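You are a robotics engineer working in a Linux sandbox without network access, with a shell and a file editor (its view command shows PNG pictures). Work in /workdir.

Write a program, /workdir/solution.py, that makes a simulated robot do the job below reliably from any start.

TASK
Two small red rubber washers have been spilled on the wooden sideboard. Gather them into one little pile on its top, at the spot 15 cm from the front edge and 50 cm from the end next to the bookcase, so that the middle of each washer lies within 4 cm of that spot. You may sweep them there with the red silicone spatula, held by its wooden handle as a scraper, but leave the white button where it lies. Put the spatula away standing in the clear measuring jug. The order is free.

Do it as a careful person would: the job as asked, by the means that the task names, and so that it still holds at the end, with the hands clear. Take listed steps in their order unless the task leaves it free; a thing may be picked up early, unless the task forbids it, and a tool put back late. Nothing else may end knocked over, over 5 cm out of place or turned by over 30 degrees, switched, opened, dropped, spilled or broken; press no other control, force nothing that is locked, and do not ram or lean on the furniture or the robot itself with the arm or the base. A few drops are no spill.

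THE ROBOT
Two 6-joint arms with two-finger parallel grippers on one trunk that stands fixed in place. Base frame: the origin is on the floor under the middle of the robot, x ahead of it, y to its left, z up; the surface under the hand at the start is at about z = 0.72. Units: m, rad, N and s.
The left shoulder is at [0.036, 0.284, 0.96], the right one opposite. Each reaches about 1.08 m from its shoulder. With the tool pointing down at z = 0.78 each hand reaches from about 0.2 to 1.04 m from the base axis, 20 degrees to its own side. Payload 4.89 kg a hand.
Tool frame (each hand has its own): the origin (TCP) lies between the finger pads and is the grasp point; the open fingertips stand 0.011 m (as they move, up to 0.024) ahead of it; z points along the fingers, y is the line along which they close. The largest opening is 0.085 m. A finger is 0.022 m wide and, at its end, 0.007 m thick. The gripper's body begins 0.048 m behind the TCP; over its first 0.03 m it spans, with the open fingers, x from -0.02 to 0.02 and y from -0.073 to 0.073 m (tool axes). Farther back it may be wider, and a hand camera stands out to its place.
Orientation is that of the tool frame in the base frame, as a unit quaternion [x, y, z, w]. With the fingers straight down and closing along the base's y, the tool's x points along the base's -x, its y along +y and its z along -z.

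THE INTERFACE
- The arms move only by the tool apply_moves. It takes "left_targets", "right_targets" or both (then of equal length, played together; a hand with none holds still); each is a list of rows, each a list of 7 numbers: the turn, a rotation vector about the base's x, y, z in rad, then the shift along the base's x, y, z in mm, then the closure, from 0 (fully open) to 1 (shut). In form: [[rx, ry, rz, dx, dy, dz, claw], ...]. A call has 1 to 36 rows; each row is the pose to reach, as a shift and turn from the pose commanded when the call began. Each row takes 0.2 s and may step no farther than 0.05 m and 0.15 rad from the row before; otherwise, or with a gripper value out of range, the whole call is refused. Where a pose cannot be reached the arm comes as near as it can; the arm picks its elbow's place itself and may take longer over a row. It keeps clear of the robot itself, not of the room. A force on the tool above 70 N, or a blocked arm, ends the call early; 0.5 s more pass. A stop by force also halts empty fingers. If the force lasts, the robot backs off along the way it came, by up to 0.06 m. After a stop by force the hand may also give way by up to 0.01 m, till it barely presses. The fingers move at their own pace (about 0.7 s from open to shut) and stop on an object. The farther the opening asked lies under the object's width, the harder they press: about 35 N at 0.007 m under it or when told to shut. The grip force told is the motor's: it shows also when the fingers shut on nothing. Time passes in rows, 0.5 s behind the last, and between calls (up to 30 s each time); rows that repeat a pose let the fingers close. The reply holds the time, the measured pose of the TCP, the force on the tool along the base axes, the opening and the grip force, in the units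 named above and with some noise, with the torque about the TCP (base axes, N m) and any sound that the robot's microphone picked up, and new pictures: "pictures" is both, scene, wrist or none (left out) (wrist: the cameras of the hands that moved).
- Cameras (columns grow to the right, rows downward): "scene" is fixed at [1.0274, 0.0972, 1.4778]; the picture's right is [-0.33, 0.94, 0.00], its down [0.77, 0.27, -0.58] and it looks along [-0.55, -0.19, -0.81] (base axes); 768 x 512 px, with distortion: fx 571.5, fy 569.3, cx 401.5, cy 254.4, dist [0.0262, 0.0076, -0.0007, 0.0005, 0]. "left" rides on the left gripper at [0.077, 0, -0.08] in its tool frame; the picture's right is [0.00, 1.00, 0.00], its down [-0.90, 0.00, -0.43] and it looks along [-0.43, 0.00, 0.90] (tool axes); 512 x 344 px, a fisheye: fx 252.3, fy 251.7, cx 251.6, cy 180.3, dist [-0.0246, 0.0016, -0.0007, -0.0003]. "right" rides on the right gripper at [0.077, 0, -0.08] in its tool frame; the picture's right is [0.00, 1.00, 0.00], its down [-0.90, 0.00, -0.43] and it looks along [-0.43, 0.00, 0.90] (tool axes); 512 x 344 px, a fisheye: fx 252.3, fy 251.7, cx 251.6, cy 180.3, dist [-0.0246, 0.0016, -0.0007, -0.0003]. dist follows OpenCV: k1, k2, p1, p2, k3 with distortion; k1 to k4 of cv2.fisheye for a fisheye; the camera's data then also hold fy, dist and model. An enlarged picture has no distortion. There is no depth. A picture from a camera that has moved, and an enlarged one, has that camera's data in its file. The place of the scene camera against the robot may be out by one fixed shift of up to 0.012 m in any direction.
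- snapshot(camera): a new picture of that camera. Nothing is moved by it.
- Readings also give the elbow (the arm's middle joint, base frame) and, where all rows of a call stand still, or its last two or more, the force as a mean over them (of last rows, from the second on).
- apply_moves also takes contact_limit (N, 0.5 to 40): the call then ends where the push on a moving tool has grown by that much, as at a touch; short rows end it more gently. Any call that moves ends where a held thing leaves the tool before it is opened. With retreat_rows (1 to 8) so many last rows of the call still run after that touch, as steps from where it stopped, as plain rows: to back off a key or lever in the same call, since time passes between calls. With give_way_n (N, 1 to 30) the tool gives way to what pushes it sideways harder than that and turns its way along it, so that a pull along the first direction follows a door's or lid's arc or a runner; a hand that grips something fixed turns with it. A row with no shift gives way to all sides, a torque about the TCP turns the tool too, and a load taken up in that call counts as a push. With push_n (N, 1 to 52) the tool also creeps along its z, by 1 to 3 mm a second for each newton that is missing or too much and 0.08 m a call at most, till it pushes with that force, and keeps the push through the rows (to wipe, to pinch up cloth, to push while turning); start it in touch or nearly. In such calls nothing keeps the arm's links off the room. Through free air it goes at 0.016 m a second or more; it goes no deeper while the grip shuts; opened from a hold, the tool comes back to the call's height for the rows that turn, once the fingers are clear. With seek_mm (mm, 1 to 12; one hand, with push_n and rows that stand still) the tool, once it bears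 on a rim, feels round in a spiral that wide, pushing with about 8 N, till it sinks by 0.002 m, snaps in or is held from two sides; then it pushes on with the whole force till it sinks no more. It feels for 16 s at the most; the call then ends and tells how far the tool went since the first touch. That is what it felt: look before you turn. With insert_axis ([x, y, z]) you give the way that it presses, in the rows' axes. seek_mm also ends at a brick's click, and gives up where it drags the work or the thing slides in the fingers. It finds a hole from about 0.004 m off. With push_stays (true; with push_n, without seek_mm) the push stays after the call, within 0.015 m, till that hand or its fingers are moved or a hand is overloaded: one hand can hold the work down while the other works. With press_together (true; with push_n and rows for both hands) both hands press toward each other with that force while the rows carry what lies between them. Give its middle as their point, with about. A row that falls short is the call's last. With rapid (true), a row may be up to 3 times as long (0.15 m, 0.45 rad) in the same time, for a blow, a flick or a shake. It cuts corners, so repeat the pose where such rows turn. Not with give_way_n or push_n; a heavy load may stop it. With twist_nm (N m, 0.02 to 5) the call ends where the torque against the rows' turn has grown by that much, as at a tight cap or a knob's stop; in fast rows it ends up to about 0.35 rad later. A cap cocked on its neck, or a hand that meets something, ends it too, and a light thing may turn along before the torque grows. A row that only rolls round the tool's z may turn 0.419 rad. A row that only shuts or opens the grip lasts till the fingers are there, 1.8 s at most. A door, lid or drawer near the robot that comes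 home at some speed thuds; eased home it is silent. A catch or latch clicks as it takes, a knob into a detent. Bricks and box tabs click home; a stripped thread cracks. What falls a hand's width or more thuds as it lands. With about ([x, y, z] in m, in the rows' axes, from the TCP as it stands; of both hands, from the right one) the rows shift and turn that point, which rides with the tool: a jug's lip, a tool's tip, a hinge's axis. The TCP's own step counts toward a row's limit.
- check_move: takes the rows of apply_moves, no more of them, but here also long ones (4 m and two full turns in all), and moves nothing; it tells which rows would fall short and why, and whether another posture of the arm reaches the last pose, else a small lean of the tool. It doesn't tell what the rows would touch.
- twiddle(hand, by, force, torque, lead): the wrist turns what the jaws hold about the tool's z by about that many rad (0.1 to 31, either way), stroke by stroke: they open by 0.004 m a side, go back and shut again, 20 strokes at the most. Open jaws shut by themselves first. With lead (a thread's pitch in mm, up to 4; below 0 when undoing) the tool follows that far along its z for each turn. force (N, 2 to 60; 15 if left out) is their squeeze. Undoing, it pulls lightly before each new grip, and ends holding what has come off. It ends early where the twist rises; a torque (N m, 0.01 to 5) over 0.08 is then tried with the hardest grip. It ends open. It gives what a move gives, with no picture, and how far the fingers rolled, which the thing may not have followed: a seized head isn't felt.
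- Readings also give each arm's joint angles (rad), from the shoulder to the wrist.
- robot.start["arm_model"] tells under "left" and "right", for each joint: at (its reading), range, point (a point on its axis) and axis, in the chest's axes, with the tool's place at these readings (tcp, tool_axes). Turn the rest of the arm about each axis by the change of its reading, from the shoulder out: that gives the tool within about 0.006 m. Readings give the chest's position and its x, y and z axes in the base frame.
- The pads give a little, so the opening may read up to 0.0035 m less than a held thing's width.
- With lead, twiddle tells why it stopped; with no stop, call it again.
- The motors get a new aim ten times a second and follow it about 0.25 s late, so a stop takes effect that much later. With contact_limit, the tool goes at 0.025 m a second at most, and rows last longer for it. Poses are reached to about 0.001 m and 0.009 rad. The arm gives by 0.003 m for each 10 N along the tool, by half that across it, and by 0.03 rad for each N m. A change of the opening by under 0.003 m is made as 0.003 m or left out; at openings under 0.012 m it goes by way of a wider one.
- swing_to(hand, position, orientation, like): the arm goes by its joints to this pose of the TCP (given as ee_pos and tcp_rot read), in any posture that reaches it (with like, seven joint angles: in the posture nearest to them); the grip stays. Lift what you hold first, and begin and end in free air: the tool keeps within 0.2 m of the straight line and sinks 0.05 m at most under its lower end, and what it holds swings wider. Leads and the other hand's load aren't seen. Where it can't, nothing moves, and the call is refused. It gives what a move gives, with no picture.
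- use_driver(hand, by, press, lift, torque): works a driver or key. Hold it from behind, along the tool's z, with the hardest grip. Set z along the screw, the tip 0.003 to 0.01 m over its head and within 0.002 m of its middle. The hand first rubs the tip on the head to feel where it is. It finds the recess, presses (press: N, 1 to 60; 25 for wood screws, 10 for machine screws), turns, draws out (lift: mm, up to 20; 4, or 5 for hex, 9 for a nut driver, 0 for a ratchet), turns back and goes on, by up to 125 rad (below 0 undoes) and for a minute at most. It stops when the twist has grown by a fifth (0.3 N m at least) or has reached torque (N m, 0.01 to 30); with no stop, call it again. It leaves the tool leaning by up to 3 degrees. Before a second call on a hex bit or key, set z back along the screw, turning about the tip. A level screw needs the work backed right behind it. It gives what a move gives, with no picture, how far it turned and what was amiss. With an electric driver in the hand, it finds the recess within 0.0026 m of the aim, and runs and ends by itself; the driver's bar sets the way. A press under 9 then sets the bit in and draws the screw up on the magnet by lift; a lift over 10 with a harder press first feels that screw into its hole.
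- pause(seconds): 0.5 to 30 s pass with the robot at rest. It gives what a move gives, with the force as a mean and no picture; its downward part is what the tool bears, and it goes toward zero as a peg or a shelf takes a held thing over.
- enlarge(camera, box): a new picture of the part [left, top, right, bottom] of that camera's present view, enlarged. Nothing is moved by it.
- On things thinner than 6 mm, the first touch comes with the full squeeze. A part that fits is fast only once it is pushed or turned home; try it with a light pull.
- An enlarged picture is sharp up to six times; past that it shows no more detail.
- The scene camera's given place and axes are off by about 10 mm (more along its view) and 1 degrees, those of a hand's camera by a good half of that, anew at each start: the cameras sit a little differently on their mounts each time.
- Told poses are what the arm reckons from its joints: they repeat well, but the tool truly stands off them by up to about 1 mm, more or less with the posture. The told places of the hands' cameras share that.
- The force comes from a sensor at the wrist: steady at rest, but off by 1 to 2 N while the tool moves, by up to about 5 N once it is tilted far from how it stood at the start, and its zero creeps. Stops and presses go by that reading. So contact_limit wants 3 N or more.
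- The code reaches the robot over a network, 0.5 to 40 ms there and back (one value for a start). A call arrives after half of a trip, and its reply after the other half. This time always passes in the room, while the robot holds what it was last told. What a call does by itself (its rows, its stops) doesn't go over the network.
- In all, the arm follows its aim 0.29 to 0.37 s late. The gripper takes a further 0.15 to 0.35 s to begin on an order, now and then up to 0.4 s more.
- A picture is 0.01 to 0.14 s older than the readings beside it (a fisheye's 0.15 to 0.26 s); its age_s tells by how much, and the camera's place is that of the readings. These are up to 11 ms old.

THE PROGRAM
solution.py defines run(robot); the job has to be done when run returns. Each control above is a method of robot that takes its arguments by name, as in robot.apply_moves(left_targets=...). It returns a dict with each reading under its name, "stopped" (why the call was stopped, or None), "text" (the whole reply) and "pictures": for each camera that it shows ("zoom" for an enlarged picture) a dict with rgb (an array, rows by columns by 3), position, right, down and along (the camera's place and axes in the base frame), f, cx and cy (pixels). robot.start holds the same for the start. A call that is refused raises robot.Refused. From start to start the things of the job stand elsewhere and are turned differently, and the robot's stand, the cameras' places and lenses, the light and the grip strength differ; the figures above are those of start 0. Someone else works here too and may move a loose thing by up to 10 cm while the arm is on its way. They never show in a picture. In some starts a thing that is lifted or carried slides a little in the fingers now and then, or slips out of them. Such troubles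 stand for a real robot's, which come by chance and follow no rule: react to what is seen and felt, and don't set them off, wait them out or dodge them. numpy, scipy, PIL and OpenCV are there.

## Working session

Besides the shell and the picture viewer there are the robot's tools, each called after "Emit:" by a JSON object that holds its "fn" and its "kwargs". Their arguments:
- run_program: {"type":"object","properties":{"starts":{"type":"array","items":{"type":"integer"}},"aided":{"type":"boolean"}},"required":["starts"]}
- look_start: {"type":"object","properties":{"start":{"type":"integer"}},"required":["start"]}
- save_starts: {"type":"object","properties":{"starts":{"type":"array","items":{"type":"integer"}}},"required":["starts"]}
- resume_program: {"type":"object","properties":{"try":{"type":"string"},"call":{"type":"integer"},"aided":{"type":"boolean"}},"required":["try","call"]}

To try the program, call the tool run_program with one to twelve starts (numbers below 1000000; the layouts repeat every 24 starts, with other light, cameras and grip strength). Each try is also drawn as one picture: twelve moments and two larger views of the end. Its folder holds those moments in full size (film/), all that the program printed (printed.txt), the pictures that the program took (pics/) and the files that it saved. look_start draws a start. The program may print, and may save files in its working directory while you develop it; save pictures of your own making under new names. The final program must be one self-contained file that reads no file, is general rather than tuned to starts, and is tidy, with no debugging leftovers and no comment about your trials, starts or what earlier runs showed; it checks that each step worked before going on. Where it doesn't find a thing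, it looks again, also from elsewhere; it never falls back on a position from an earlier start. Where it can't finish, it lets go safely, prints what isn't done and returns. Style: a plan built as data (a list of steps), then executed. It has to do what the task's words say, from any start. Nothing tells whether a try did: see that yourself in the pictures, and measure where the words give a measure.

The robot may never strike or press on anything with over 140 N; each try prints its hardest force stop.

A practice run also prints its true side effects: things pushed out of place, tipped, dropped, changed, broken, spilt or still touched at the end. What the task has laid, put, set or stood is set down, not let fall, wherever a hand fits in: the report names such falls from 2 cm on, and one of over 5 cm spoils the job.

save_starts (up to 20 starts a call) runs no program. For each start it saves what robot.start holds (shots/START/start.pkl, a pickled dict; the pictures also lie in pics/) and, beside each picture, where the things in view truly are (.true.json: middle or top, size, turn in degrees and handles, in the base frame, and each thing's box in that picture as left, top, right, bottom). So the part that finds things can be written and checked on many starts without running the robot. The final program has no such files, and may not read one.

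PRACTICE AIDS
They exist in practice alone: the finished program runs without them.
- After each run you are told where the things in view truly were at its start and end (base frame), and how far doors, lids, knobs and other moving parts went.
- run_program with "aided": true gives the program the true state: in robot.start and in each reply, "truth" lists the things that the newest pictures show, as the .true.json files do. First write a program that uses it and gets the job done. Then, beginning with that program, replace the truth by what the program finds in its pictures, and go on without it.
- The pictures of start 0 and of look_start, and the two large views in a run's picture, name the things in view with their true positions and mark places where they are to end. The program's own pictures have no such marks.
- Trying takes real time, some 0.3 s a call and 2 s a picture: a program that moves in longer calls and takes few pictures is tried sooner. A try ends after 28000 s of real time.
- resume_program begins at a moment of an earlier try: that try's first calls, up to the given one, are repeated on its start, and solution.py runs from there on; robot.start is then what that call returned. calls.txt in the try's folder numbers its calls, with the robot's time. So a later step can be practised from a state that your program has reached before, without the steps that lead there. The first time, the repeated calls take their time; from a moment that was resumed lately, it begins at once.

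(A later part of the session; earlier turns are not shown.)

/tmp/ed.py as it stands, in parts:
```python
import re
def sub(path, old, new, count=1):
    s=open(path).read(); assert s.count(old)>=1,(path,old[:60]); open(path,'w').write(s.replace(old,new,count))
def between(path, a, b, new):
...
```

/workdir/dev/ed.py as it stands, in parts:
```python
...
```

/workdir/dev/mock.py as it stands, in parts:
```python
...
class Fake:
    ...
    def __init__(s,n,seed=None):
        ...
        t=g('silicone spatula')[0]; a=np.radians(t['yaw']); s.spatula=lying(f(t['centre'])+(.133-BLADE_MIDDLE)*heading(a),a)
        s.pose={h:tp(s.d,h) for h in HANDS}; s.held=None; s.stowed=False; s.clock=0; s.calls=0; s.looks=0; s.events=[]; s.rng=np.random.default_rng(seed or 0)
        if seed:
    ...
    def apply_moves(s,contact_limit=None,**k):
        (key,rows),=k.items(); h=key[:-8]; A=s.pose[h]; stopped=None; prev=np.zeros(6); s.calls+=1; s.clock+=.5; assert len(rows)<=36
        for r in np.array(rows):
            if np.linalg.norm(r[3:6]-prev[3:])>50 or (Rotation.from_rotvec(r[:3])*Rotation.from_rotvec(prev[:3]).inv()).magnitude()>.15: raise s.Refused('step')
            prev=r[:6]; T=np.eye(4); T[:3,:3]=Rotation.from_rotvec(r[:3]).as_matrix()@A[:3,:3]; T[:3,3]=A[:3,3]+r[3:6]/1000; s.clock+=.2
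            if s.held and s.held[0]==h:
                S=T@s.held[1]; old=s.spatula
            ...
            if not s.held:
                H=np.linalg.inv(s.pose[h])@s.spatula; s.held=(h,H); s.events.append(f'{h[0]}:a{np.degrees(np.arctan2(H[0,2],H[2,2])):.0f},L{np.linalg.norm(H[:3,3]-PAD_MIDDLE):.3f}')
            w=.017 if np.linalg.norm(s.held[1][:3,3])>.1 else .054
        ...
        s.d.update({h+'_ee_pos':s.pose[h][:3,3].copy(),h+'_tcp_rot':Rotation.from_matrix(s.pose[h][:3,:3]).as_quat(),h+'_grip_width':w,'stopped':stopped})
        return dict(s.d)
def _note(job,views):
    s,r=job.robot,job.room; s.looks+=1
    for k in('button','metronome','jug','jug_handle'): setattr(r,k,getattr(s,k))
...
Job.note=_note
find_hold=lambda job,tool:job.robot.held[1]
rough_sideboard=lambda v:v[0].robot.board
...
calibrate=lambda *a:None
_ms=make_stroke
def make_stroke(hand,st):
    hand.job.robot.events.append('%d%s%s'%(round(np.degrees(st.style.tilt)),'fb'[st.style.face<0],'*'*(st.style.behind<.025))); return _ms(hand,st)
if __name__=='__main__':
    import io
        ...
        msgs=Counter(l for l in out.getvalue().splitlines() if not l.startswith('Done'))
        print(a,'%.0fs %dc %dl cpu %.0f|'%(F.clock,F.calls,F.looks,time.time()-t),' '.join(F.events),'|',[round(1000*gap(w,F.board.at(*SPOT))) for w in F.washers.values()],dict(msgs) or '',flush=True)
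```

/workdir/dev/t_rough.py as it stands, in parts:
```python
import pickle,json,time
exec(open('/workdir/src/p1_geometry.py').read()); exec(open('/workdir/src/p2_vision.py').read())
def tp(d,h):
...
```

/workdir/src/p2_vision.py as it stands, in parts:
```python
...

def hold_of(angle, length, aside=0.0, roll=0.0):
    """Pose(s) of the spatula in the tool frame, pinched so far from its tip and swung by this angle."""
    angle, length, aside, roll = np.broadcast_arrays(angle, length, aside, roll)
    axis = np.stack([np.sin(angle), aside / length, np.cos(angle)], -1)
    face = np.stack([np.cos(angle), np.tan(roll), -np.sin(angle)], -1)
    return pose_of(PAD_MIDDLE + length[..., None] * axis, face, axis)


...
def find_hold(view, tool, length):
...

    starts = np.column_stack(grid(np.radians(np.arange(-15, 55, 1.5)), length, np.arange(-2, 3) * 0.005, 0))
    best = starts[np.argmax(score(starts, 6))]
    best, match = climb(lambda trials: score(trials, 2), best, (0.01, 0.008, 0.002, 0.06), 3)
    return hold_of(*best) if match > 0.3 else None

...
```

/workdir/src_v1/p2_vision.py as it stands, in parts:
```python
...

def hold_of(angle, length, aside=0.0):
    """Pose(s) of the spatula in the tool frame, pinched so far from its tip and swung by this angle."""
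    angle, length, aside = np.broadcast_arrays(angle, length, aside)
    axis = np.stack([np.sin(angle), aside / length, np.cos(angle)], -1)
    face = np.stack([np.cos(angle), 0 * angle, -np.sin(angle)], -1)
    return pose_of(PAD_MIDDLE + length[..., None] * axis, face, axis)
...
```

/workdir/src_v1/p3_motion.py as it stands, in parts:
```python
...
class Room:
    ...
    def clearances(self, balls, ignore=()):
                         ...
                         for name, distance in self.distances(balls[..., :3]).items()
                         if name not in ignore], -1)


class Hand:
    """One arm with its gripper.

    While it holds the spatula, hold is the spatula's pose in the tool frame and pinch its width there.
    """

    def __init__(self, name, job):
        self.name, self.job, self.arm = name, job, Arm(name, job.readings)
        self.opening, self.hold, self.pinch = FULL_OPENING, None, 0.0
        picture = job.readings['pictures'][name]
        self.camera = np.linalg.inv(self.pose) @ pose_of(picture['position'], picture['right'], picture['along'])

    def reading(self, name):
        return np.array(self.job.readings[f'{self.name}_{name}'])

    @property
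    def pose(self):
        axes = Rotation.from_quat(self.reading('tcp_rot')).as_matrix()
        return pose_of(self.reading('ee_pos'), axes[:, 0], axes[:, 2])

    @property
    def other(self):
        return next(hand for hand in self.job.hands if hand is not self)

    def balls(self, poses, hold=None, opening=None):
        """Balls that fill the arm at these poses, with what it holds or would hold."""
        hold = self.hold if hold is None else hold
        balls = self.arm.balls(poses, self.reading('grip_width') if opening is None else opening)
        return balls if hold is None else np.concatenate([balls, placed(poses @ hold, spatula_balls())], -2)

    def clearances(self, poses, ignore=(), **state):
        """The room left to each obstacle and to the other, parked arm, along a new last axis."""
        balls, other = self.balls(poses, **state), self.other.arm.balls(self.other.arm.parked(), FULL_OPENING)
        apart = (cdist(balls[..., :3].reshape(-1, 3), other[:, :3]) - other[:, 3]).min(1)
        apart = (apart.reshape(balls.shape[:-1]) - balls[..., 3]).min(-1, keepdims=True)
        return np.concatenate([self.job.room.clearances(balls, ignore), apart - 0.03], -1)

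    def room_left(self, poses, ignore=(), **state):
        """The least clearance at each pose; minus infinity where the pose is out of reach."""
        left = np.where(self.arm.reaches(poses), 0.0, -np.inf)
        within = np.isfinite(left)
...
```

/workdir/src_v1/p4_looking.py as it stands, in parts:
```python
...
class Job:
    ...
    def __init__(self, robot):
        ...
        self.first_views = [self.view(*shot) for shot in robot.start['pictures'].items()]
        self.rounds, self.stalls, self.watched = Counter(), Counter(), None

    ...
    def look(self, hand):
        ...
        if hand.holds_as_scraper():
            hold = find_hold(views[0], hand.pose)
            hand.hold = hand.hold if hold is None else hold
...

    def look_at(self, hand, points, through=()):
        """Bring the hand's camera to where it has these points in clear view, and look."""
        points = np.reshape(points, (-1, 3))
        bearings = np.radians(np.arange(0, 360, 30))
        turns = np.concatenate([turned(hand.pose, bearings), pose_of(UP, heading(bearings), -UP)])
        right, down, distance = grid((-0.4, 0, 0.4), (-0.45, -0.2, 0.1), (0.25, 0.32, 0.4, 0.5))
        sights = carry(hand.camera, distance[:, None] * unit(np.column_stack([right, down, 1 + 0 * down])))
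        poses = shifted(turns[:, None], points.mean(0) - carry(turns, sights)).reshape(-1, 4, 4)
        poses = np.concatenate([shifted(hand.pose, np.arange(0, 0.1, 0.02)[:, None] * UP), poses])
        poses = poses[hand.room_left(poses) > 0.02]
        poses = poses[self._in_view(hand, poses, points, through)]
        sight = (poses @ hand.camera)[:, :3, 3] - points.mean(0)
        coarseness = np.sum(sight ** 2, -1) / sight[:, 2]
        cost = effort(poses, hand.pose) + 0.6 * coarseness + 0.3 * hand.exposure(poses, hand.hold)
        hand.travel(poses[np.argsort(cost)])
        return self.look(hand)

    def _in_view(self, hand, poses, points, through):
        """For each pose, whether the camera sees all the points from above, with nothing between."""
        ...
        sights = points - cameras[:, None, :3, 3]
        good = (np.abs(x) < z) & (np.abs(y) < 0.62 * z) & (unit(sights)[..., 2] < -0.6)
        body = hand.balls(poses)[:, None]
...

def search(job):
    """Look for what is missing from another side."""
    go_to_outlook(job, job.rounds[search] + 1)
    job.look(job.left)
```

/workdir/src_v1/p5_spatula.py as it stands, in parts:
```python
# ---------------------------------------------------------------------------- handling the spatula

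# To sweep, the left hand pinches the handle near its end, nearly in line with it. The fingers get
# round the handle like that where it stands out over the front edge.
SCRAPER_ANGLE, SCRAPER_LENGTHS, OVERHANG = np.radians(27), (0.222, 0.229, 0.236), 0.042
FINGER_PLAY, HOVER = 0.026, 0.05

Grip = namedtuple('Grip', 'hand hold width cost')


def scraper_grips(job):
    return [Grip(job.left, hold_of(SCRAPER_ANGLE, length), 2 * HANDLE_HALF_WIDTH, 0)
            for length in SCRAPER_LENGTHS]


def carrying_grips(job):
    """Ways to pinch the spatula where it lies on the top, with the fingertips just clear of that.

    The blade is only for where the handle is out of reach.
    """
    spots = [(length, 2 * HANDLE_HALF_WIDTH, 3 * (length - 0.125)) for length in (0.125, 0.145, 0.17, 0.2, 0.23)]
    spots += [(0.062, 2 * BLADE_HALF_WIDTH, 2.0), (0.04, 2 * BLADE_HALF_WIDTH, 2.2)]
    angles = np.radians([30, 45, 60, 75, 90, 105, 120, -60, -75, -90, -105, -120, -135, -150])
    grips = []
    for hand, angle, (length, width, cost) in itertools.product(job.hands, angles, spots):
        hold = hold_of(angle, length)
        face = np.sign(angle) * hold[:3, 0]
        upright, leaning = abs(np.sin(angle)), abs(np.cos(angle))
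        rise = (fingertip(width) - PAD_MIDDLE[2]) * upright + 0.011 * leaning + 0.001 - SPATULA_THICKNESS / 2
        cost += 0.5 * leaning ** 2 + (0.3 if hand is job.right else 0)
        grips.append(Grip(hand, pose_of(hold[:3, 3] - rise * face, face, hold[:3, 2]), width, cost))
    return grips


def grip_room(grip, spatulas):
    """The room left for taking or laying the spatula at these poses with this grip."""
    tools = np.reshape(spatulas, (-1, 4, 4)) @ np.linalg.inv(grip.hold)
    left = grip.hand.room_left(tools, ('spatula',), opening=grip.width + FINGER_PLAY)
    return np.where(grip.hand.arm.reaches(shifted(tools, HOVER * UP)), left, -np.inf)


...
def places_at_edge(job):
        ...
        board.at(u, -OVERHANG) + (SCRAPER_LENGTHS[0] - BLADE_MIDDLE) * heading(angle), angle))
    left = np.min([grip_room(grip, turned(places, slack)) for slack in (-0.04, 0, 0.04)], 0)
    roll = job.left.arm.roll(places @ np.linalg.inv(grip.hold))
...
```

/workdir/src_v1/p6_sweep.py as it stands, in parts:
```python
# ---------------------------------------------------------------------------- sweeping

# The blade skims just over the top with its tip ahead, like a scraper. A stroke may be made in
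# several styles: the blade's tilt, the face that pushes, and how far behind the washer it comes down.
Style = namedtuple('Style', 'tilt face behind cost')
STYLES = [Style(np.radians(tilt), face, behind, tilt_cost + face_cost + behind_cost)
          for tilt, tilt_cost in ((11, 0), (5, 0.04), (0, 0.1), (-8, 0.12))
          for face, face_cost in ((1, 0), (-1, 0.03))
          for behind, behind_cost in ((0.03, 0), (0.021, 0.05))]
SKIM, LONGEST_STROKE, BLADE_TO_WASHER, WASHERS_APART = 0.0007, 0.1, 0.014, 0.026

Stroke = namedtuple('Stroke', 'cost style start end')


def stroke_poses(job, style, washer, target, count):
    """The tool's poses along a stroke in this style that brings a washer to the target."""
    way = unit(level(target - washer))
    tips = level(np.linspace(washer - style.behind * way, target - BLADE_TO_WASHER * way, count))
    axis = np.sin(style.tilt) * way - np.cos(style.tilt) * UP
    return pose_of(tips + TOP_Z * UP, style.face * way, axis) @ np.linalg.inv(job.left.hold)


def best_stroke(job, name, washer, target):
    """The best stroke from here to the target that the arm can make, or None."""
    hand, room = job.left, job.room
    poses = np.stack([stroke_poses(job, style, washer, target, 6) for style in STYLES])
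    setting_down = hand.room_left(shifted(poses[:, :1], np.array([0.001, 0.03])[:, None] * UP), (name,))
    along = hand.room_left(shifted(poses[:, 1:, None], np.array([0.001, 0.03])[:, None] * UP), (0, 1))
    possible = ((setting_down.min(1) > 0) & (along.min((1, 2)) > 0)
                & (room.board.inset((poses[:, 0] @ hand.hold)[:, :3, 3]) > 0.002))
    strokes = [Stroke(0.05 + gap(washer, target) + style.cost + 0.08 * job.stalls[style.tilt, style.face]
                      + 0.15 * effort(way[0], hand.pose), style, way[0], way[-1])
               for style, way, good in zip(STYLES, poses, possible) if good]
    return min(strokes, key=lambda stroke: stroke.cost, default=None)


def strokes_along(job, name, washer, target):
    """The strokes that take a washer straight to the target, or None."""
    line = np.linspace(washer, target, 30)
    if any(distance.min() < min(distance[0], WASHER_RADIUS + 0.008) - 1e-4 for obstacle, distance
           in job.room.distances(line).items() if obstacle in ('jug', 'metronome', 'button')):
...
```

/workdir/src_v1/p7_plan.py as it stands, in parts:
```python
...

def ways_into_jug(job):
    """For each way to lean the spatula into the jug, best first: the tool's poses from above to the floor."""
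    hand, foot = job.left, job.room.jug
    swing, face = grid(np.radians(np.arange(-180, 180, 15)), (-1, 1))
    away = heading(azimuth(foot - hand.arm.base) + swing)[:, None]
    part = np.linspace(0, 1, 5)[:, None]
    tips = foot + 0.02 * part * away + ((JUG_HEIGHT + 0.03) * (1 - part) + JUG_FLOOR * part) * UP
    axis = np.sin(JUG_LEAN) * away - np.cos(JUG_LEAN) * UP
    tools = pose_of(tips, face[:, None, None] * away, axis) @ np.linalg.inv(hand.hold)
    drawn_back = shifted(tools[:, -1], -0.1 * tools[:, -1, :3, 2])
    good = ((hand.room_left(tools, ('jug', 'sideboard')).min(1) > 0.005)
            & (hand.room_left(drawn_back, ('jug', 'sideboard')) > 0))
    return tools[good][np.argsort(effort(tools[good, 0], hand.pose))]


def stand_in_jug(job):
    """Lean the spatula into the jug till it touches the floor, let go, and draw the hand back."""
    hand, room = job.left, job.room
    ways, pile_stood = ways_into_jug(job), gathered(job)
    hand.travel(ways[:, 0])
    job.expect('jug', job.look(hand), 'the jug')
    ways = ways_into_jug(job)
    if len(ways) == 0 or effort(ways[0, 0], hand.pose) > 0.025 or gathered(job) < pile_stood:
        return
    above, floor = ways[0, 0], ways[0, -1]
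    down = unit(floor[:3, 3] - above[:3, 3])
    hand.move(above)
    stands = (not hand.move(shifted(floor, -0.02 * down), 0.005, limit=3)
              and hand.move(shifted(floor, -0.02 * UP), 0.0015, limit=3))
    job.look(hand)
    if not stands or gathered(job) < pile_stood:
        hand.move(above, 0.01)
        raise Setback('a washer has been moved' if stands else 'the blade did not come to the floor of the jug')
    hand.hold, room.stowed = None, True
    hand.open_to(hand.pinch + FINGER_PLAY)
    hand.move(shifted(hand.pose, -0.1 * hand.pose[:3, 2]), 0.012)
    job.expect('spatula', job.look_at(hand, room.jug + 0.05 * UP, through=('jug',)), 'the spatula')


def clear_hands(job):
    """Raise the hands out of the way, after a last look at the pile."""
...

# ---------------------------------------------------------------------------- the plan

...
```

```bash
cd /workdir && export OMP_NUM_THREADS=1 && cat > /tmp/e2.py <<'E'
exec(open('/workdir/dev/ed.py').read())
P='/workdir/src/p2_vision.py'
sub(P,'def hold_of(angle, length, aside=0.0, roll=0.0)','def hold_of(angle, length, aside=0.0)')
sub(P,'angle, length, aside, roll = np.broadcast_arrays(angle, length, aside, roll)','angle, length, aside = np.broadcast_arrays(angle, length, aside)')
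sub(P,'np.tan(roll), -np.sin','0 * angle, -np.sin')
sub(P,'np.arange(-2, 3) * 0.005, 0))','np.arange(-2, 3) * 0.005))')
sub(P,'(0.01, 0.008, 0.002, 0.06), 3)','(0.01, 0.008, 0.002), 4)')
sub(P,'if match > 0.3 else None','if match > 0.25 else None')
P='/workdir/src/p3_motion.py'
between(P,'class Hand:',None,'''class Hand:
    """One arm with its gripper. While it holds the spatula, hold is the spatula's pose in the tool frame."""

    def __init__(self, name, job):
        self.name, self.job, self.arm = name, job, Arm(name, job.readings)
        self.opening, self.hold = FULL_OPENING, None
        picture = job.readings['pictures'][name]
        self.camera = np.linalg.inv(self.pose) @ pose_of(picture['position'], picture['right'], picture['along'])

    def reading(self, name):
        return np.array(self.job.readings[f'{self.name}_{name}'])

    @property
    def pose(self):
        axes = Rotation.from_quat(self.reading('tcp_rot')).as_matrix()
        return pose_of(self.reading('ee_pos'), axes[:, 0], axes[:, 2])

    @property
    def tip(self):
        """Where the held spatula's tip is."""
        return (self.pose @ self.hold)[:3, 3]

    @property
    def pivot(self):
        """The point of the tool that goes straight in a move: the scraper's tip, or else the TCP."""
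        return self.hold[:3, 3] if self.holds_as_scraper() else np.zeros(3)

    @property
    def other(self):
        return next(hand for hand in self.job.hands if hand is not self)

    def balls(self, poses, hold=None, opening=None):
        """Balls that fill the arm at these poses, with what it holds or would hold."""
        hold = self.hold if hold is None else hold
        balls = self.arm.balls(poses, self.reading('grip_width') if opening is None else opening)
        return balls if hold is None else np.concatenate([balls, placed(poses @ hold, spatula_balls())], -2)

    def clearances(self, poses, ignore=(), **state):
        """The room left to each obstacle and to the other, parked arm, along a new last axis."""
        balls, other = self.balls(poses, **state), self.other.arm.balls(self.other.arm.parked(), FULL_OPENING)
        apart = (cdist(balls[..., :3].reshape(-1, 3), other[:, :3]) - other[:, 3]).min(1)
        apart = (apart.reshape(balls.shape[:-1]) - balls[..., 3]).min(-1, keepdims=True)
        return np.concatenate([self.job.room.clearances(balls, ignore), apart - 0.03], -1)

    def room_left(self, poses, ignore=(), **state):
        """The least clearance at each pose; minus infinity where the pose is out of reach."""
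        left = np.where(self.arm.reaches(poses), 0.0, -np.inf)
        within = np.isfinite(left)
        if within.any():
            left[within] = self.clearances(poses[within], ignore, **state).min(-1)
        return left

    def exposure(self, poses, hold=None):
        hold = self.hold if hold is None else hold
        return np.zeros(poses.shape[:-2]) if hold is None else self.job.room.exposure(poses @ hold)

    def route(self, start, end, ignore=(), **state):
        """Waypoints of a short way with room to spare, or None. A load is kept low over the top."""
        def round_about(pose):
            inward, backward = unit(level(self.arm.base - pose[:3, 3])), self.job.room.board.backward
            raised = [up * (UP + share * inward) for up in (0.03, 0.08, 0.15, 0.26) for share in (0, 0.6)]
            aside = [distance * backward for distance in (0.06, -0.04, -0.1)]
            return shifted(pose, np.array([*raised, *aside, -0.08 * pose[:3, 2]]))

        def is_free(poses, least):
            return (np.all(self.arm.reaches(poses) | (effort(poses, start) < 0.015))
                    and np.all(self.clearances(poses, ignore, **state) >= least))

        stops = np.concatenate([round_about(pose) for pose in self.arm.between(start, end, (0, 0.5, 1), self.pivot)])
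        at_ends = self.clearances(np.stack([start, end]), ignore, **state).min(0) - 0.003
        for spare in (0.014, 0.004):
            least = np.minimum(at_ends, spare)
            free = self.arm.reaches(stops) & np.all(self.clearances(stops, ignore, **state) >= least, -1)
            nodes = np.concatenate([[start], stops[free], [end]])
            toll = 1 + self.exposure(nodes, state.get('hold'))
            costs = 0.05 + self.arm.toil(nodes[:, None], nodes) * (toll[:, None] + toll) / 2
            path = cheapest_path(costs, lambda a, b, nodes=nodes, least=least: is_free(
                self.arm.way(nodes[a], nodes[b], self.pivot, 0.012, 0.05), least))
            if path is not None:
                return nodes[path]
        return None

    def move(self, waypoints, step=0.04, limit=None):
        """Go straight from waypoint to waypoint; with a force limit, tell whether a touch ended it."""
        waypoints, rows = np.reshape(waypoints, (-1, 4, 4)), []
        for start, end, shift in zip([self.pose, *waypoints], waypoints, np.broadcast_to(step, len(waypoints))):
            rows += [*self.arm.way(start, end, self.pivot, shift, 0.13), end]
        rows = np.array(rows + rows[-1:])
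        while len(rows):
            count = np.argmax(np.append(turn_between(rows[:36], self.pose) > 2.8, True))
            part, rows = rows[:count], rows[count:]
            turns = Rotation.from_matrix(part[:, :3, :3] @ self.pose[:3, :3].T).as_rotvec()
            shifts = 1000 * (part[:, :3, 3] - self.pose[:3, 3])
            stopped = self._play(np.hstack([turns, shifts]), **({'contact_limit': limit} if limit else {}))
            if self.hold is not None and not self.pinches():
                self.hold = None
                self.job.room.missing.add('spatula')
                raise Setback('the spatula slipped out of the fingers')
            if stopped and limit:
                return True
            if stopped or effort(self.pose, part[-1]) > 0.012:
                raise Setback(f'the {self.name} arm did not get through: {stopped}')
        return False

    def travel(self, poses):
        """Travel to this pose, or to the first of these poses that a way leads to."""
        self.other.park()
        self._find_way(poses)

    def _find_way(self, poses):
        for pose in np.reshape(poses, (-1, 4, 4))[:8]:
            if effort(self.pose, pose) < 0.002:
                return
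            waypoints = self.route(self.pose, pose)
            if waypoints is not None:
                self.move(waypoints)
                return
        raise Setback(f'there is no free way for the {self.name} arm')

    def park(self):
        if not self.is_parked():
            self._find_way(self.arm.parked())

    def is_parked(self):
        return effort(self.pose, self.arm.parked()) < 0.01

    def open_to(self, opening):
        if opening != self.opening:
            self.opening = opening
            self._play(np.zeros((2, 6)))

    def pinches(self):
        """Whether the fingers stand as far apart as the handle is wide."""
        return abs(self.reading('grip_width') - 2 * HANDLE_HALF_WIDTH) < 0.007

    def holds_as_scraper(self):
        """Whether it has the handle near its end and nearly in line, with enough of it between the pads."""
        return (self.hold is not None and self.hold[2, 2] > np.cos(np.radians(44)) and self.hold[0, 0] > 0
                and 0.195 < held_length(self.hold) < SPATULA_LENGTH - 0.014)

    def _play(self, rows, **options):
        rows = np.column_stack([rows, np.full(len(rows), 1 - self.opening / FULL_OPENING)]).tolist()
        return self.job.call('apply_moves', **{f'{self.name}_targets': rows}, **options)['stopped']


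''')
sub(P,'''                         if name not in ignore], -1)
''','''                         if name not in ignore], -1)

    def exposure(self, spatulas):
        """How badly the spatula would fall from these poses: from high up, over an edge or on the metronome."""
        tip, axis = spatulas[..., :3, 3], spatulas[..., :3, 2]
        height = np.minimum(tip, tip - SPATULA_LENGTH * axis)[..., 2] - TOP_Z
        leaning = -unit(level(axis + 0.01 * spatulas[..., :3, 0]))
        fallen = level(tip[..., None, :] + np.linspace(0, SPATULA_LENGTH, 9)[:, None] * leaning[..., None, :])
        exposure = 10 * np.maximum(height, 0) + np.clip(1 - self.board.inset(fallen[..., 3, :]) / 0.06, 0, 2)
        if self.metronome is not None:
            local = self.board.local(fallen) - self.board.local(level(self.metronome)) + 0.06 * UP
            exposure += np.clip(1.5 - self._from_metronome(local).min(-1) / 0.02, 0, 1.5)
        return exposure
''')
P='/workdir/src/p4_looking.py'
sub(P,"self.rounds, self.stalls, self.watched = Counter(), Counter(), None","self.rounds, self.stalls = Counter(), Counter()")
sub(P,"find_hold(views[0], hand.pose)","find_hold(views[0], hand.pose, held_length(hand.hold))")
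between(P,'    def look_at','    def _in_view','''    def look_at(self, hand, points, through=()):
        """Bring the hand's camera to another place, where it has these points in clear view, and look."""
        points = np.reshape(points, (-1, 3))
        bearings = np.radians(np.arange(0, 360, 30))
        turns = np.concatenate([turned(hand.pose, bearings), pose_of(UP, heading(bearings), -UP)])
        right, down, distance = grid((-0.4, 0, 0.4), (-0.55, -0.2, 0.1), (0.25, 0.32, 0.4, 0.5))
        sights = carry(hand.camera, distance[:, None] * unit(np.column_stack([right, down, 1 + 0 * down])))
        nudges = np.column_stack(grid((-0.06, 0, 0.06), (-0.06, 0, 0.06), (0, 0.04, 0.08)))
        poses = shifted(turns[:, None], points.mean(0) - carry(turns, sights)).reshape(-1, 4, 4)
        poses = np.concatenate([shifted(hand.pose, nudges), poses])
        poses = poses[(hand.room_left(poses) > 0.012) & (effort(poses, hand.pose) > 0.03)]
        poses = poses[self._in_view(hand, poses, points, through)]
        sight = (poses @ hand.camera)[:, :3, 3] - points.mean(0)
        coarseness = np.sum(sight ** 2, -1) / sight[:, 2]
        hand.travel(poses[np.argsort(hand.arm.toil(hand.pose, poses) + coarseness + 0.1 * hand.exposure(poses))])
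        return self.look(hand)

''')
sub(P,'np.abs(y) < 0.62 * z','np.abs(y) < 0.66 * z')
between(P,'def search(job)',None,'''def search(job):
    """Look for what is missing from another side, with the hands free."""
    if holder(job):
        put_down(job)
    go_to_outlook(job, job.rounds[search] + 1)
    job.look(job.left)


''')
open('/workdir/src/p5_spatula.py','w').write('''# ---------------------------------------------------------------------------- handling the spatula

# To sweep, the left hand pinches the handle near its end, nearly in line with it. The fingers get
# round the handle like that where it stands out over the front edge.
SCRAPER_ANGLE, SCRAPER_LENGTHS, OVERHANG = np.radians(27), (0.222, 0.229, 0.236), 0.042
HOVER = 0.035

Grip = namedtuple('Grip', 'hand hold twist cost', defaults=(np.eye(4), 0))
Grip.__doc__ = """A way to take the spatula. Where the fingers come down askew, they turn it by twist."""


def scraper_grips(job):
    return [Grip(job.left, hold_of(SCRAPER_ANGLE, length)) for length in SCRAPER_LENGTHS]


def carrying_grips(job):
    """Ways to pinch the handle where it lies on the top, with the fingertips just clear of that."""
    angles = np.radians([30, 45, 60, 75, 90, 105, 120, 135, -60, -75, -90, -105, -120, -135, -150])
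    grips = []
    for hand, angle, length in itertools.product(job.hands, angles, (0.122, 0.145, 0.17, 0.2, 0.23)):
        hold = hold_of(angle, length)
        face = np.sign(angle) * hold[:3, 0]
        upright, leaning = abs(np.sin(angle)), abs(np.cos(angle))
        reach = (fingertip(2 * HANDLE_HALF_WIDTH) - PAD_MIDDLE[2]) * upright + 0.011 * leaning
        rise = reach + 0.001 - SPATULA_THICKNESS / 2
        cost = 3 * length + 0.5 * leaning ** 2 + (0.3 if hand is job.right else 0)
        grips.append(Grip(hand, pose_of(hold[:3, 3] - rise * face, face, hold[:3, 2]), cost=cost))
    return grips


def grip_room(grip, spatulas):
    """The room left for taking or laying the spatula at these poses with this grip."""
    tools = np.reshape(spatulas, (-1, 4, 4)) @ np.linalg.inv(grip.hold)
    left = grip.hand.room_left(tools, ('spatula',), opening=HANDLE_OPENING)
    return np.where(grip.hand.arm.reaches(shifted(tools, HOVER * UP)), left, -np.inf)


def lies_clear(room, spatulas):
    """For each of these poses, whether the spatula lies clear of everything else there."""
    return room.clearances(placed(spatulas, spatula_balls()), ('spatula', 'sideboard')).min(-1) > 0.012


def fitted(room, grip):
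    """The grip with the least twist at which it can take the spatula where that lies, or None."""
    angles = np.radians([0, 11, -11, 22, -22])
    axes = np.column_stack([0 * angles, np.sin(angles), np.cos(angles)])
    twists = pose_of((grip.hold[:3, 3] @ grip.hold[:3, 2]) * (axes - [0, 0, 1]), [1, 0, 0], axes)
    spatulas = room.spatula @ twists
    fits = (grip_room(grip, spatulas) > 0.002) & (lies_clear(room, spatulas) | (angles == 0))
    best = np.argmax(fits)
    return grip._replace(twist=twists[best], cost=grip.cost + 3 * abs(angles[best])) if fits[best] else None


def places_at_edge(job):
    """Poses with the handle out over the front edge, where the left hand can take it for sweeping."""
    board, grip = job.room.board, scraper_grips(job)[0]
    u, slant = grid(np.arange(0.2, 1.0, 0.025), np.radians(np.arange(-45, 46, 9)))
    angle = azimuth(board.backward) + slant
    places = lying(board.at(u, -OVERHANG) + (SCRAPER_LENGTHS[0] - BLADE_MIDDLE) * heading(angle), angle)
    places = places[lies_clear(job.room, places)]
    bare = Grip(job.left, grip.hold)
    left = np.min([grip_room(bare, turned(places, slack)) for slack in (-0.04, 0, 0.04)], 0)
    roll = job.left.arm.roll(places @ np.linalg.inv(grip.hold))
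    return places[(left > 0.004) & (np.abs(roll) < Arm.ROLL - 0.1)]


def places_on_top(room):
    """Poses with all of the spatula on the top."""
    u, v, angle = grid(np.arange(0.3, 0.95, 0.06), (0.05, 0.11, 0.17, 0.23), np.radians(np.arange(0, 360, 20)))
    places = lying(room.board.at(u, v), angle)
    ends = carry(places, np.array([[0, 0, 0], [0, 0, -SPATULA_LENGTH]]))
    return places[(room.board.inset(ends).min(-1) > 0.02) & lies_clear(room, places)]


def plan_carry(job):
    """A grip and a place to carry the spatula to: the front edge, or a stop on the way there."""
    room, grips, edge = job.room, carrying_grips(job), places_at_edge(job)
    now = [grip for grip in (fitted(room, grip) for grip in grips) if grip is not None]

    def costs(some_grips, places):
        return np.array([np.where(grip_room(grip, places) > 0, grip.cost, np.inf)
                         for grip in some_grips]).reshape(len(some_grips), len(places))

    def first_feasible(places, onward):
        total = costs(now, places) + onward + effort(places, room.spatula)
        for flat in np.argsort(total, axis=None)[:min(np.isfinite(total).sum(), 12)]:
            grip, place = now[flat // len(places)], places[flat % len(places)]
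            start, end = shifted(np.stack([room.spatula @ grip.twist, place]) @ np.linalg.inv(grip.hold), HOVER * UP)
            if grip.hand.route(start, end, ('spatula',), hold=grip.hold, opening=2 * HANDLE_HALF_WIDTH) is not None:
                return grip, place
        return None

    slant = np.arccos(np.clip(edge[:, :3, 2] @ room.board.backward, -1, 1))
    plan = first_feasible(edge, 0.4 * slant)
    if plan is None:
        stops = places_on_top(room)
        onward = [grip for grip, row in zip(grips, costs(grips, edge)) if np.isfinite(row).any()]
        plan = first_feasible(stops, costs(onward, stops).min(0, initial=np.inf))
    if plan is None:
        raise Setback('no way was found to bring the spatula to the front edge')
    return plan


def pick_up(job, grip):
    """Take the spatula with this grip; tells False where a look from close by shows it elsewhere."""
    room, hand, expected = job.room, grip.hand, job.room.spatula
    to_tool = grip.twist @ np.linalg.inv(grip.hold)
    hand.open_to(HANDLE_OPENING + 0.025 * abs(grip.twist[1, 2]))
    heights = shifted(expected @ to_tool, np.array([0.1, 0.07, HOVER])[:, None] * UP)
    hand.travel(heights[hand.room_left(heights) > 0])
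    job.expect('spatula', job.look(hand), 'the spatula')
    if effort(room.spatula, expected) > 0.02 or grip_room(grip, room.spatula @ grip.twist)[0] < -0.004:
        return False
    tool = room.spatula @ to_tool
    hand.move(shifted(tool, 0.03 * UP))
    if hand.move(tool, 0.004, limit=5) and effort(hand.pose, tool) > 0.003:
        raise Setback('the fingers met something on the way to the spatula')
    hand.open_to(0)
    if not hand.pinches():
        raise Setback('the fingers missed the spatula')
    hand.hold, room.spatula = grip.hold, None
    hand.move(shifted(hand.pose, HOVER * UP), 0.015)
    return True


def lay_down(job, hand, places):
    """Lay the spatula at the first of these places that the hand gets to, and look at it."""
    hand.travel(shifted(np.reshape(places, (-1, 4, 4)) @ np.linalg.inv(hand.hold), HOVER * UP))
    above = hand.pose
    hand.move(shifted(above, np.array([0.01 - HOVER, -HOVER])[:, None] * UP), (0.005, 0.0025), limit=6)
    spatula, hand.hold = hand.pose @ hand.hold, None
    job.room.spatula = lying(spatula[:3, 3] - BLADE_MIDDLE * spatula[:3, 2], azimuth(spatula[:3, 2]))
    hand.open_to(HANDLE_OPENING)
    hand.move(shifted(above, 0.01 * UP), 0.015)
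    ends = carry(job.room.spatula, np.array([[0, 0, 0], [0, 0, -0.15]]))
    job.expect('spatula', job.look_at(hand, ends), 'the spatula')


def holder(job):
    return next((hand for hand in job.hands if hand.hold is not None), None)


def put_down(job):
    """Lay the spatula at the front edge or, failing that, handle last wherever the top is bare."""
    hand, choices = holder(job), []
    for places, slope in ((places_at_edge(job), 0), (places_on_top(job.room), 0.07)):
        places = pose_of(places[:, :3, 3] + 0.004 * UP, UP, places[:, :3, 2] - slope * UP)
        places = places[grip_room(Grip(hand, hand.hold), places) > 0]
        choices.extend(places[np.argsort(hand.arm.toil(hand.pose, places @ np.linalg.inv(hand.hold)))[:4]])
    lay_down(job, hand, choices)


def take_spatula(job):
    """Take the spatula for sweeping or, where it doesn't lie right for that, lay it better."""
    if holder(job):
        put_down(job)
        return
    for grip in scraper_grips(job):
        if grip_room(grip, job.room.spatula)[0] > 0.002:
            pick_up(job, grip)
            return
    grip, place = plan_carry(job)
    if pick_up(job, grip):
        lay_down(job, grip.hand, place)


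''')
E
python3 /tmp/e2.py
```

```text
(no output)
```

```bash
cd /workdir && export OMP_NUM_THREADS=1 && cat > /tmp/e3.py <<'E'
exec(open('/workdir/dev/ed.py').read())
P='/workdir/src/p3_motion.py'
between(P,'    def balls(self, poses, hold=None','    def clearances(self, poses','''    def balls(self, poses, **state):
        """Balls that fill the arm and its load at these poses; the state may give another opening or hold."""
        hold = state.get('hold', self.hold)
        balls = self.arm.balls(poses, state.get('opening', self.reading('grip_width')))
        return balls if hold is None else np.concatenate([balls, placed(poses @ hold, spatula_balls())], -2)

''')
sub(P,'''    def exposure(self, poses, hold=None):
        hold = self.hold if hold is None else hold
''','''    def exposure(self, poses, **state):
        hold = state.get('hold', self.hold)
''')
sub(P,"self.exposure(nodes, state.get('hold'))","self.exposure(nodes, **state)")
P='/workdir/src/p5_spatula.py'
sub(P,"('spatula',), opening=HANDLE_OPENING)","('spatula',), opening=HANDLE_OPENING, hold=None)")
sub(P,"    bare = Grip(job.left, grip.hold)\n","")
sub(P,"grip_room(bare, turned","grip_room(grip, turned")
sub(P,"pose_of(places[:, :3, 3] + 0.004 * UP, UP,","pose_of(places[:, :3, 3], UP,")
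open('/workdir/src/p6_sweep.py','w').write('''# ---------------------------------------------------------------------------- sweeping

# The blade skims just over the top with its tip ahead, like a scraper. A stroke may be made in
# several styles: the blade's tilt, the face that pushes, and how far behind the washer it comes down.
Style = namedtuple('Style', 'tilt face behind cost')
STYLES = [Style(np.radians(tilt), face, behind, tilt_cost + face_cost + behind_cost)
          for tilt, tilt_cost in ((11, 0), (5, 0.05), (0, 0.14), (-8, 0.18))
          for face, face_cost in ((1, 0), (-1, 0.08))
          for behind, behind_cost in ((0.028, 0), (0.021, 0.05))]
SKIM, BLADE_HOVER, LONGEST_PUSH, BLADE_TO_WASHER, WASHERS_APART = 0.0007, 0.022, 0.1, 0.014, 0.026

Stroke = namedtuple('Stroke', 'cost style blade target')
Stroke.__doc__ = """A straight stroke: the blade's pose at its start, and where the washer is to go."""


def best_stroke(job, name, washer, target):
    """The best stroke from here to the target that the arm can make, or None."""
    hand, room, way = job.left, job.room, unit(level(target - washer))
    tilt, face, behind, cost = np.array(STYLES).T[..., None, None]
    part = np.linspace(0, 1, 4)[:, None]
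    tips = level((1 - part) * (washer - behind * way) + part * (target - BLADE_TO_WASHER * way)) + TOP_Z * UP
    blades = pose_of(tips, face * way, np.sin(tilt) * way - np.cos(tilt) * UP)
    tools = shifted((blades @ np.linalg.inv(hand.hold))[:, :, None], np.array([0.001, BLADE_HOVER])[:, None] * UP)
    cost = (cost.ravel() + 0.1 * np.array([job.stalls[style.tilt, style.face] for style in STYLES])
            + 0.04 + gap(washer, target) + 0.03 * room.exposure(blades).mean(1)
            + 0.1 * hand.arm.toil(hand.pose, tools[:, 0, 1]))
    cost[~hand.arm.reaches(tools).all((1, 2)) | (room.board.inset(tips[:, 0]) < 0.002)] = np.inf
    for index in np.argsort(cost)[:np.isfinite(cost).sum()]:
        if hand.room_left(tools[index, 0], (name,)).min() > 0 and hand.room_left(tools[index, 1:], (0, 1)).min() > 0:
            return Stroke(cost[index], STYLES[index], blades[index, 0], target)
    return None


def strokes_along(job, name, washer, target):
    """The strokes that take a washer straight to the target, or None."""
    line = np.linspace(washer, target, 30)
    if any(distance.min() < min(distance[0], WASHER_RADIUS + 0.008) - 1e-4 for obstacle, distance
           in job.room.distances(line).items() if obstacle in ('jug', 'metronome', 'button')):
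        return None
    stops = np.linspace(washer, target, int(np.ceil(gap(washer, target) / LONGEST_PUSH)) + 1)
    strokes = list(itertools.takewhile(bool, (best_stroke(job, name, *part) for part in zip(stops, stops[1:]))))
    return strokes if len(strokes) == len(stops) - 1 else None


def pushed_along(other, washer, targets):
    """Where the other washer ends when this one is swept straight to each target."""
    way = unit(level(targets - washer))
    ahead = np.sum((other - washer) * way, -1)
    aside = np.abs(np.cross(way, other - washer)[..., 2])
    front = gap(targets, washer) + np.sqrt(np.maximum(WASHERS_APART ** 2 - aside ** 2, 0))
    caught = (ahead > -0.03) & (aside < BLADE_HALF_WIDTH + 0.008)
    return other + np.where(caught, np.maximum(front - ahead, 0), 0)[..., None] * way


def plan_stroke(job, name):
    """The first stroke on the best way to the pile: straight, or round one corner."""
    room, washer = job.room, job.room.washers[name]
    spot, other = level(room.spot) + washer[2] * UP, room.washers.get(1 - name, washer + 1)
    radius, angle = grid((0.005, 0.01, 0.015, 0.02), np.radians(np.arange(0, 360, 30)))
    goals = spot + radius[:, None] * heading(angle)
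    corners = top_cells(room.board, 0.02, WASHER_HEIGHT / 2).reshape(-1, 3)
    out, back = gap(corners, washer), gap(corners, spot)
    corners = corners[(room.board.inset(corners) > 0.045) & (out > 0.025) & (back > 0.04)
                      & (out + back < gap(washer, spot) + 0.3)]

    def ways_from(start, count):
        """The best goals from this place, each with how untidy it leaves the pile."""
        moved = pushed_along(other, start, goals)
        partner = moved if gap(other, spot) < 0.06 else goals + WASHERS_APART * unit(level(other - spot))
        untidy = (gap(goals, spot) ** 2 + gap(partner, spot) ** 2) / 0.004 + 3 * gap(moved, other)
        untidy[gap(goals, start) < 0.006] = np.inf
        return [(untidy[index], goals[index]) for index in np.argsort(untidy)[:count]]

    ways = [(untidy, [washer, goal]) for untidy, goal in ways_from(washer, 12)]
    ways += [(untidy + 0.2 + 3 * gap(pushed_along(other, washer, corner), other), [washer, corner, goal])
             for corner in corners for untidy, goal in ways_from(corner, 2)]
    bounds = [extra + sum(0.04 * np.ceil(length / LONGEST_PUSH) + length for length in gap(way[1:], way[:-1]))
              for extra, way in ways]
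    best, first, tries = np.inf, None, 0
    for index in np.argsort(bounds):
        if bounds[index] > best or tries > 15:
            break
        extra, way = ways[index]
        legs = list(itertools.takewhile(bool, (strokes_along(job, name, *leg) for leg in zip(way, way[1:]))))
        cost = extra + sum(stroke.cost for leg in legs for stroke in leg)
        if len(legs) == len(way) - 1 and cost < best:
            best, first = cost, legs[0][0]._replace(target=way[1])
        tries += first is not None
    if first is None:
        raise Setback('no way was found to sweep a washer to the spot')
    return first


def set_blade_down(hand, blade):
    """Feel for the top, which also tells how far the spatula stands out of the fingers."""
    tools = shifted(blade @ np.linalg.inv(hand.hold), np.array([0.006, -0.015])[:, None] * UP)
    touched = hand.move(tools, (0.004, 0.001), limit=3)
    height = hand.tip[2] - TOP_Z
    if height > 0.012:
        raise Setback('the blade met something above the top')
    hand.hold = shifted(hand.hold, height * hand.hold[:3, 2])
    if not touched:
        raise Setback('the blade did not find the top')


def next_push(job, name, way, target):
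    """The shifts of the blade and of the washer for a push on toward the target, or None."""
    hand, washer = job.left, job.room.washers[name]
    offset, remaining = level(washer - hand.tip), level(target - washer)
    in_front = 0 < offset @ way < 0.045 and abs(np.cross(way, offset)[2]) < 0.016
    if not in_front or remaining @ way < max(0.9 * gap(washer, target), 0.005):
        return None
    advance = remaining / np.ceil(gap(washer, target) / LONGEST_PUSH)
    shift = advance + (offset @ way - BLADE_TO_WASHER) * way
    free = hand.room_left(shifted(hand.pose, np.linspace(0.2 * shift, shift, 5) + 0.002 * UP), (0, 1)).min() > -0.005
    return (shift, advance) if free else None


def strays(job):
    """The washers that are still to be swept, the nearest to the spot first."""
    room = job.room
    allowed = 0.022 if job.rounds[sweep] < 10 else SPOT_RADIUS - 0.008
    away = {name: gap(place, room.spot) for name, place in room.washers.items() if name not in room.missing}
    return sorted((name for name in away if away[name] > allowed), key=away.get)


def gathered(job):
    room = job.room
    return not room.missing & {0, 1} and all(gap(place, room.spot) < SPOT_RADIUS - 0.004
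                                             for place in room.washers.values())


def sweep(job):
    """Set the blade down behind a washer, and push for as long as the washer is seen in front of it."""
    hand, room, name = job.left, job.room, strays(job)[0]
    stroke, start = plan_stroke(job, name), room.washers[name]
    way = unit(level(stroke.target - start))
    hand.travel(shifted(stroke.blade @ np.linalg.inv(hand.hold), BLADE_HOVER * UP))
    job.look(hand)
    if gap(room.washers[name], start) > 0.007 or not hand.holds_as_scraper():
        return
    set_blade_down(hand, stroke.blade)
    lift, seen, jammed = SKIM * UP, {name}, False
    while name in seen and not jammed and (push := next_push(job, name, way, stroke.target)):
        before = room.washers[name]
        jammed = hand.move(shifted(hand.pose, np.array([lift, lift + push[0]])), 0.005, limit=4)
        room.washers[name] = before + (0 if jammed else push[1])
        lift, seen = 0 * UP, job.look(hand)
        jammed |= gap(room.washers[name], before) < 0.003
    hand.move(shifted(hand.pose, np.array([0.002, BLADE_HOVER])[:, None] * UP - 0.008 * way), 0.012)
    if name not in seen:
        seen = job.look(hand)
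    for _ in range(2):
        if name not in seen:
            seen = job.look_at(hand, room.washers[name])
    if gap(room.washers[name], start) < 0.3 * min(gap(start, stroke.target), LONGEST_PUSH):
        job.stalls[stroke.style.tilt, stroke.style.face] += 1
    job.expect(name, seen, 'a washer')


''')
P='/workdir/src/p7_plan.py'
between(P,'def ways_into_jug','# ---------------------------------------------------------------------------- the plan','''def ways_into_jug(job):
    """For each way to lean the spatula into the jug, best first: the tool's poses from above to the floor."""
    hand, foot = job.left, job.room.jug
    swing, face = grid(np.radians(np.arange(-180, 180, 15)), (-1, 1))
    away = heading(azimuth(foot - hand.arm.base) + swing)[:, None]
    part = np.linspace(0, 1, 5)[:, None]
    tips = foot + 0.02 * part * away + ((JUG_HEIGHT + 0.025) * (1 - part) + JUG_FLOOR * part) * UP
    axis = np.sin(JUG_LEAN) * away - np.cos(JUG_LEAN) * UP
    tools = pose_of(tips, face[:, None, None] * away, axis) @ np.linalg.inv(hand.hold)
    drawn_back = shifted(tools[:, -1], -0.1 * tools[:, -1, :3, 2])
    good = ((hand.room_left(tools, ('jug', 'sideboard')).min(1) > 0.005)
            & (hand.room_left(drawn_back, ('jug', 'sideboard')) > 0))
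    cost = hand.arm.toil(hand.pose, tools[:, 0]) + 0.15 * hand.exposure(tools[:, 0])
    return tools[good][np.argsort(cost[good])]


def stand_in_jug(job):
    """Lean the spatula into the jug till it touches the floor, let go, and draw the hand back."""
    hand, room = job.left, job.room
    ways, pile_stood = ways_into_jug(job), gathered(job)
    hand.travel(ways[:, 0])
    seen = job.look(hand)
    if 'jug' not in seen:
        job.expect('jug', job.look_at(hand, room.jug + JUG_WATER * UP, through=('jug',)), 'the jug')
        return
    ways = ways_into_jug(job)
    ways = ways[np.argsort(effort(ways[:, 0], hand.pose))]
    if len(ways) == 0 or effort(ways[0, 0], hand.pose) > 0.025 or gathered(job) < pile_stood:
        return
    above, floor = ways[0, 0], ways[0, -1]
    touched = hand.move([above, shifted(floor, 0.012 * UP), shifted(floor, -0.02 * UP)], (0.005, 0.005, 0.0015), limit=3)
    job.look(hand)
    stands = touched and hand.tip[2] < TOP_Z + 0.025 and gap(hand.tip, room.jug) < JUG_FOOT_RADIUS
    if not stands or gathered(job) < pile_stood:
        hand.move(above, 0.01)
        raise Setback('a washer has been moved' if stands else 'the blade did not come to the floor of the jug')
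    hand.hold, room.stowed = None, True
    hand.open_to(HANDLE_OPENING)
    hand.move(shifted(hand.pose, -0.1 * hand.pose[:3, 2]), 0.012)
    job.expect('spatula', job.look_at(hand, room.jug + JUG_WATER * UP, through=('jug',)), 'the spatula')


def clear_hands(job):
    """Raise the hands out of the way, after a last look at the pile."""
    try:
        if not job.left.is_parked():
            job.look_at(job.left, job.room.spot)
    finally:
        for hand in job.hands:
            hand.park()


def recover(job):
    """After a setback, open empty fingers and lift off whatever they were near."""
    for hand in job.hands:
        if hand.hold is None and hand.opening == 0:
            hand.open_to(HANDLE_OPENING)
        lifted = shifted(hand.pose, 0.03 * UP)
        if (job.room.surveyed and not hand.is_parked() and hand.arm.reaches(lifted)
                and hand.room_left(hand.pose[None])[0] < 0.012):
            hand.move(lifted, 0.012)


''')
P='/workdir/dev/mock.py'
sub(P,"find_hold=lambda job,tool:job.robot.held[1]","find_hold=lambda job,tool,L:job.robot.held[1]")
between(P,"_ms=make_stroke","if __name__","""_sb=set_blade_down
def set_blade_down(hand,blade):
    f=sys._getframe(1); st=f.f_locals['stroke'].style
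    hand.job.robot.events.append('%d%s%s'%(round(np.degrees(st.tilt)),'fb'[int(st.face<0)],'*'*int(st.behind<.025))); return _sb(hand,blade)
""")
sub(P,"s.calls+=1; s.clock+=.5;","s.calls+=1; s.tick(.5+time.process_time()-s.t0);")
sub(P,"s.clock+=.2\n","s.tick(.2)\n")
sub(P,"        return dict(s.d)","        s.t0=time.process_time(); return dict(s.d)\n    def tick(s,dt):\n        s.clock+=dt\n        if s.held:\n            R=Room(); R.board=s.board; R.metronome=s.metronome; s.hold_time+=dt\n            if gap(s.spatula[:3,3],s.jug)>.04: s.risk+=dt*R.exposure(s.spatula)")
sub(P,"s.clock=0;","s.clock=s.hold_time=s.risk=0; s.t0=time.process_time();")
sub(P,"s.looks+=1","s.looks+=1; s.tick(1.5)")
sub(P,"H=np.linalg.inv(s.pose[h])@s.spatula;","H=np.linalg.inv(s.pose[h])@s.spatula; tw=np.arcsin(H[1,2])\n                if abs(tw)>.05: p=carry(s.pose[h],PAD_MIDDLE[None])[0]; L=gap(p,s.spatula[:3,3]); ax=unit(level(s.spatula[:3,2]-H[1,2]*s.pose[h][:3,1])); s.spatula=lying(p+(L-BLADE_MIDDLE)*ax,azimuth(ax)); s.events.append('tw%.0f'%np.degrees(tw))\n                H=np.linalg.inv(s.pose[h])@s.spatula;")
sub(P,"'%.0fs %dc %dl cpu %.0f|'%(F.clock,F.calls,F.looks,time.time()-t)","'%.0fs hold %.0f risk %.0f %dc %dl cpu %.0f|'%(F.clock,F.hold_time,F.risk,F.calls,F.looks,time.time()-t)")
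E
python3 /tmp/e3.py; python3 dev/mock.py 0 10 13
```

```text
0 210s hold 112 risk 58 70c 17l cpu 18| r:a-90,L0.122 laid [0.27 0.16] -27 l:a27,L0.222 11b 11f -8b* laid [0.44 0.14] -36 l:a27,L0.221 laid [0.45 0.14] -36 l:a27,L0.224 laid [0.44 0.14] -36 l:a27,L0.221 | [19, 15] {'Trying to stand the spatula in the jug: there is no free way for the left arm.': 8, 'Not done: the spatula stands in the jug': 1, 'Not done: the hands are clear': 1}
10 147s hold 68 risk 34 38c 10l cpu 27| tw-22 r:a135,L0.122 laid [0.63 0.18] 0 l:a27,L0.222 11f jug | [122, 11] {'Trying to sweep the washers together at the spot: there is no free way for the left arm.': 39, 'Not done: the washers lie at the spot': 1}
13 193s hold 124 risk 51 55c 20l cpu 5| l:a90,L0.123 laid [0.58 0.18] -0 l:a27,L0.222 11f 11f 11f 11f 11f jug | [17, 14] 
```

```bash
cd /workdir && export OMP_NUM_THREADS=1 && cat > dev/dbg_route.py <<'E'
exec(open('/workdir/dev/mock.py').read().split("if __name__")[0])
np.set_printoptions(legacy='1.25',suppress=True,linewidth=200,precision=3)
_r=Hand._find_way
def fw(self,poses):
    try: return _r(self,poses)
    except Setback:
        poses=np.reshape(poses,(-1,4,4)); b=self.job.room.board; names=[*self.job.room.distances(np.zeros((1,3))),'arm']
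        print('no way',len(poses),[f.name for f in traceback.extract_stack()][-4:-1])
        for P in [self.pose,*poses[:3]]:
            c=self.clearances(P[None])[0]; print(' tcp',b.local(P[:3,3]),'z',b.axes@P[:3,2],'roll %.2f'%self.arm.roll(P),self.arm.reaches(P),{n:round(1000*x) for n,x in zip(names,c) if x<.02})
        if len(poses):
          W=self.arm.way(self.pose,poses[0],self.pivot,.012,.05); C=self.clearances(W); print('direct reach',''.join('01'[int(x)] for x in self.arm.reaches(W)),{n:round(1000*x) for n,x in zip(names,C.min(0)) if x<.02}); print(self.arm.roll(W)[::8])
        sys.exit()
Hand._find_way=fw
n,seed=(list(map(int,sys.argv[1].split(':')))+[None])[:2]; run(Fake(n,seed))
E
python3 dev/dbg_route.py 0; python3 dev/dbg_route.py 10
```

```text
no way 27 ['run', 'stand_in_jug', 'travel']
 tcp [0.508 0.15  0.247] z [-0.321  0.055 -0.945] roll 1.72 True {1: 20, 'jug': 13}
 tcp [0.527 0.099 0.384] z [-0.121  0.018 -0.993] roll 1.68 True {'jug': 14}
 tcp [0.534 0.117 0.384] z [-0.112  0.049 -0.993] roll 1.42 True {'jug': 14}
 tcp [0.525 0.079 0.384] z [-0.121 -0.014 -0.993] roll 1.94 True {'jug': 14}
direct reach 1111111111111 {'jug': -42}
[1.712 1.689]
no way 1 ['run', 'sweep', 'travel']
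 tcp [0.533 0.089 0.246] z [ 0.117 -0.25  -0.961] roll -2.46 True {}
 tcp [0.326 0.071 0.245] z [-0.245 -0.127 -0.961] roll 2.20 True {}
direct reach 1111100000000000000000000000000000000000000000000000000000000000000000000000000000000111111111111 {'sideboard': 18, 0: 14, 1: 14}
[-2.405 -1.981 -1.574 -1.184 -0.808 -0.442 -0.083  0.275  0.637  1.006  1.387  1.786  2.203]
```

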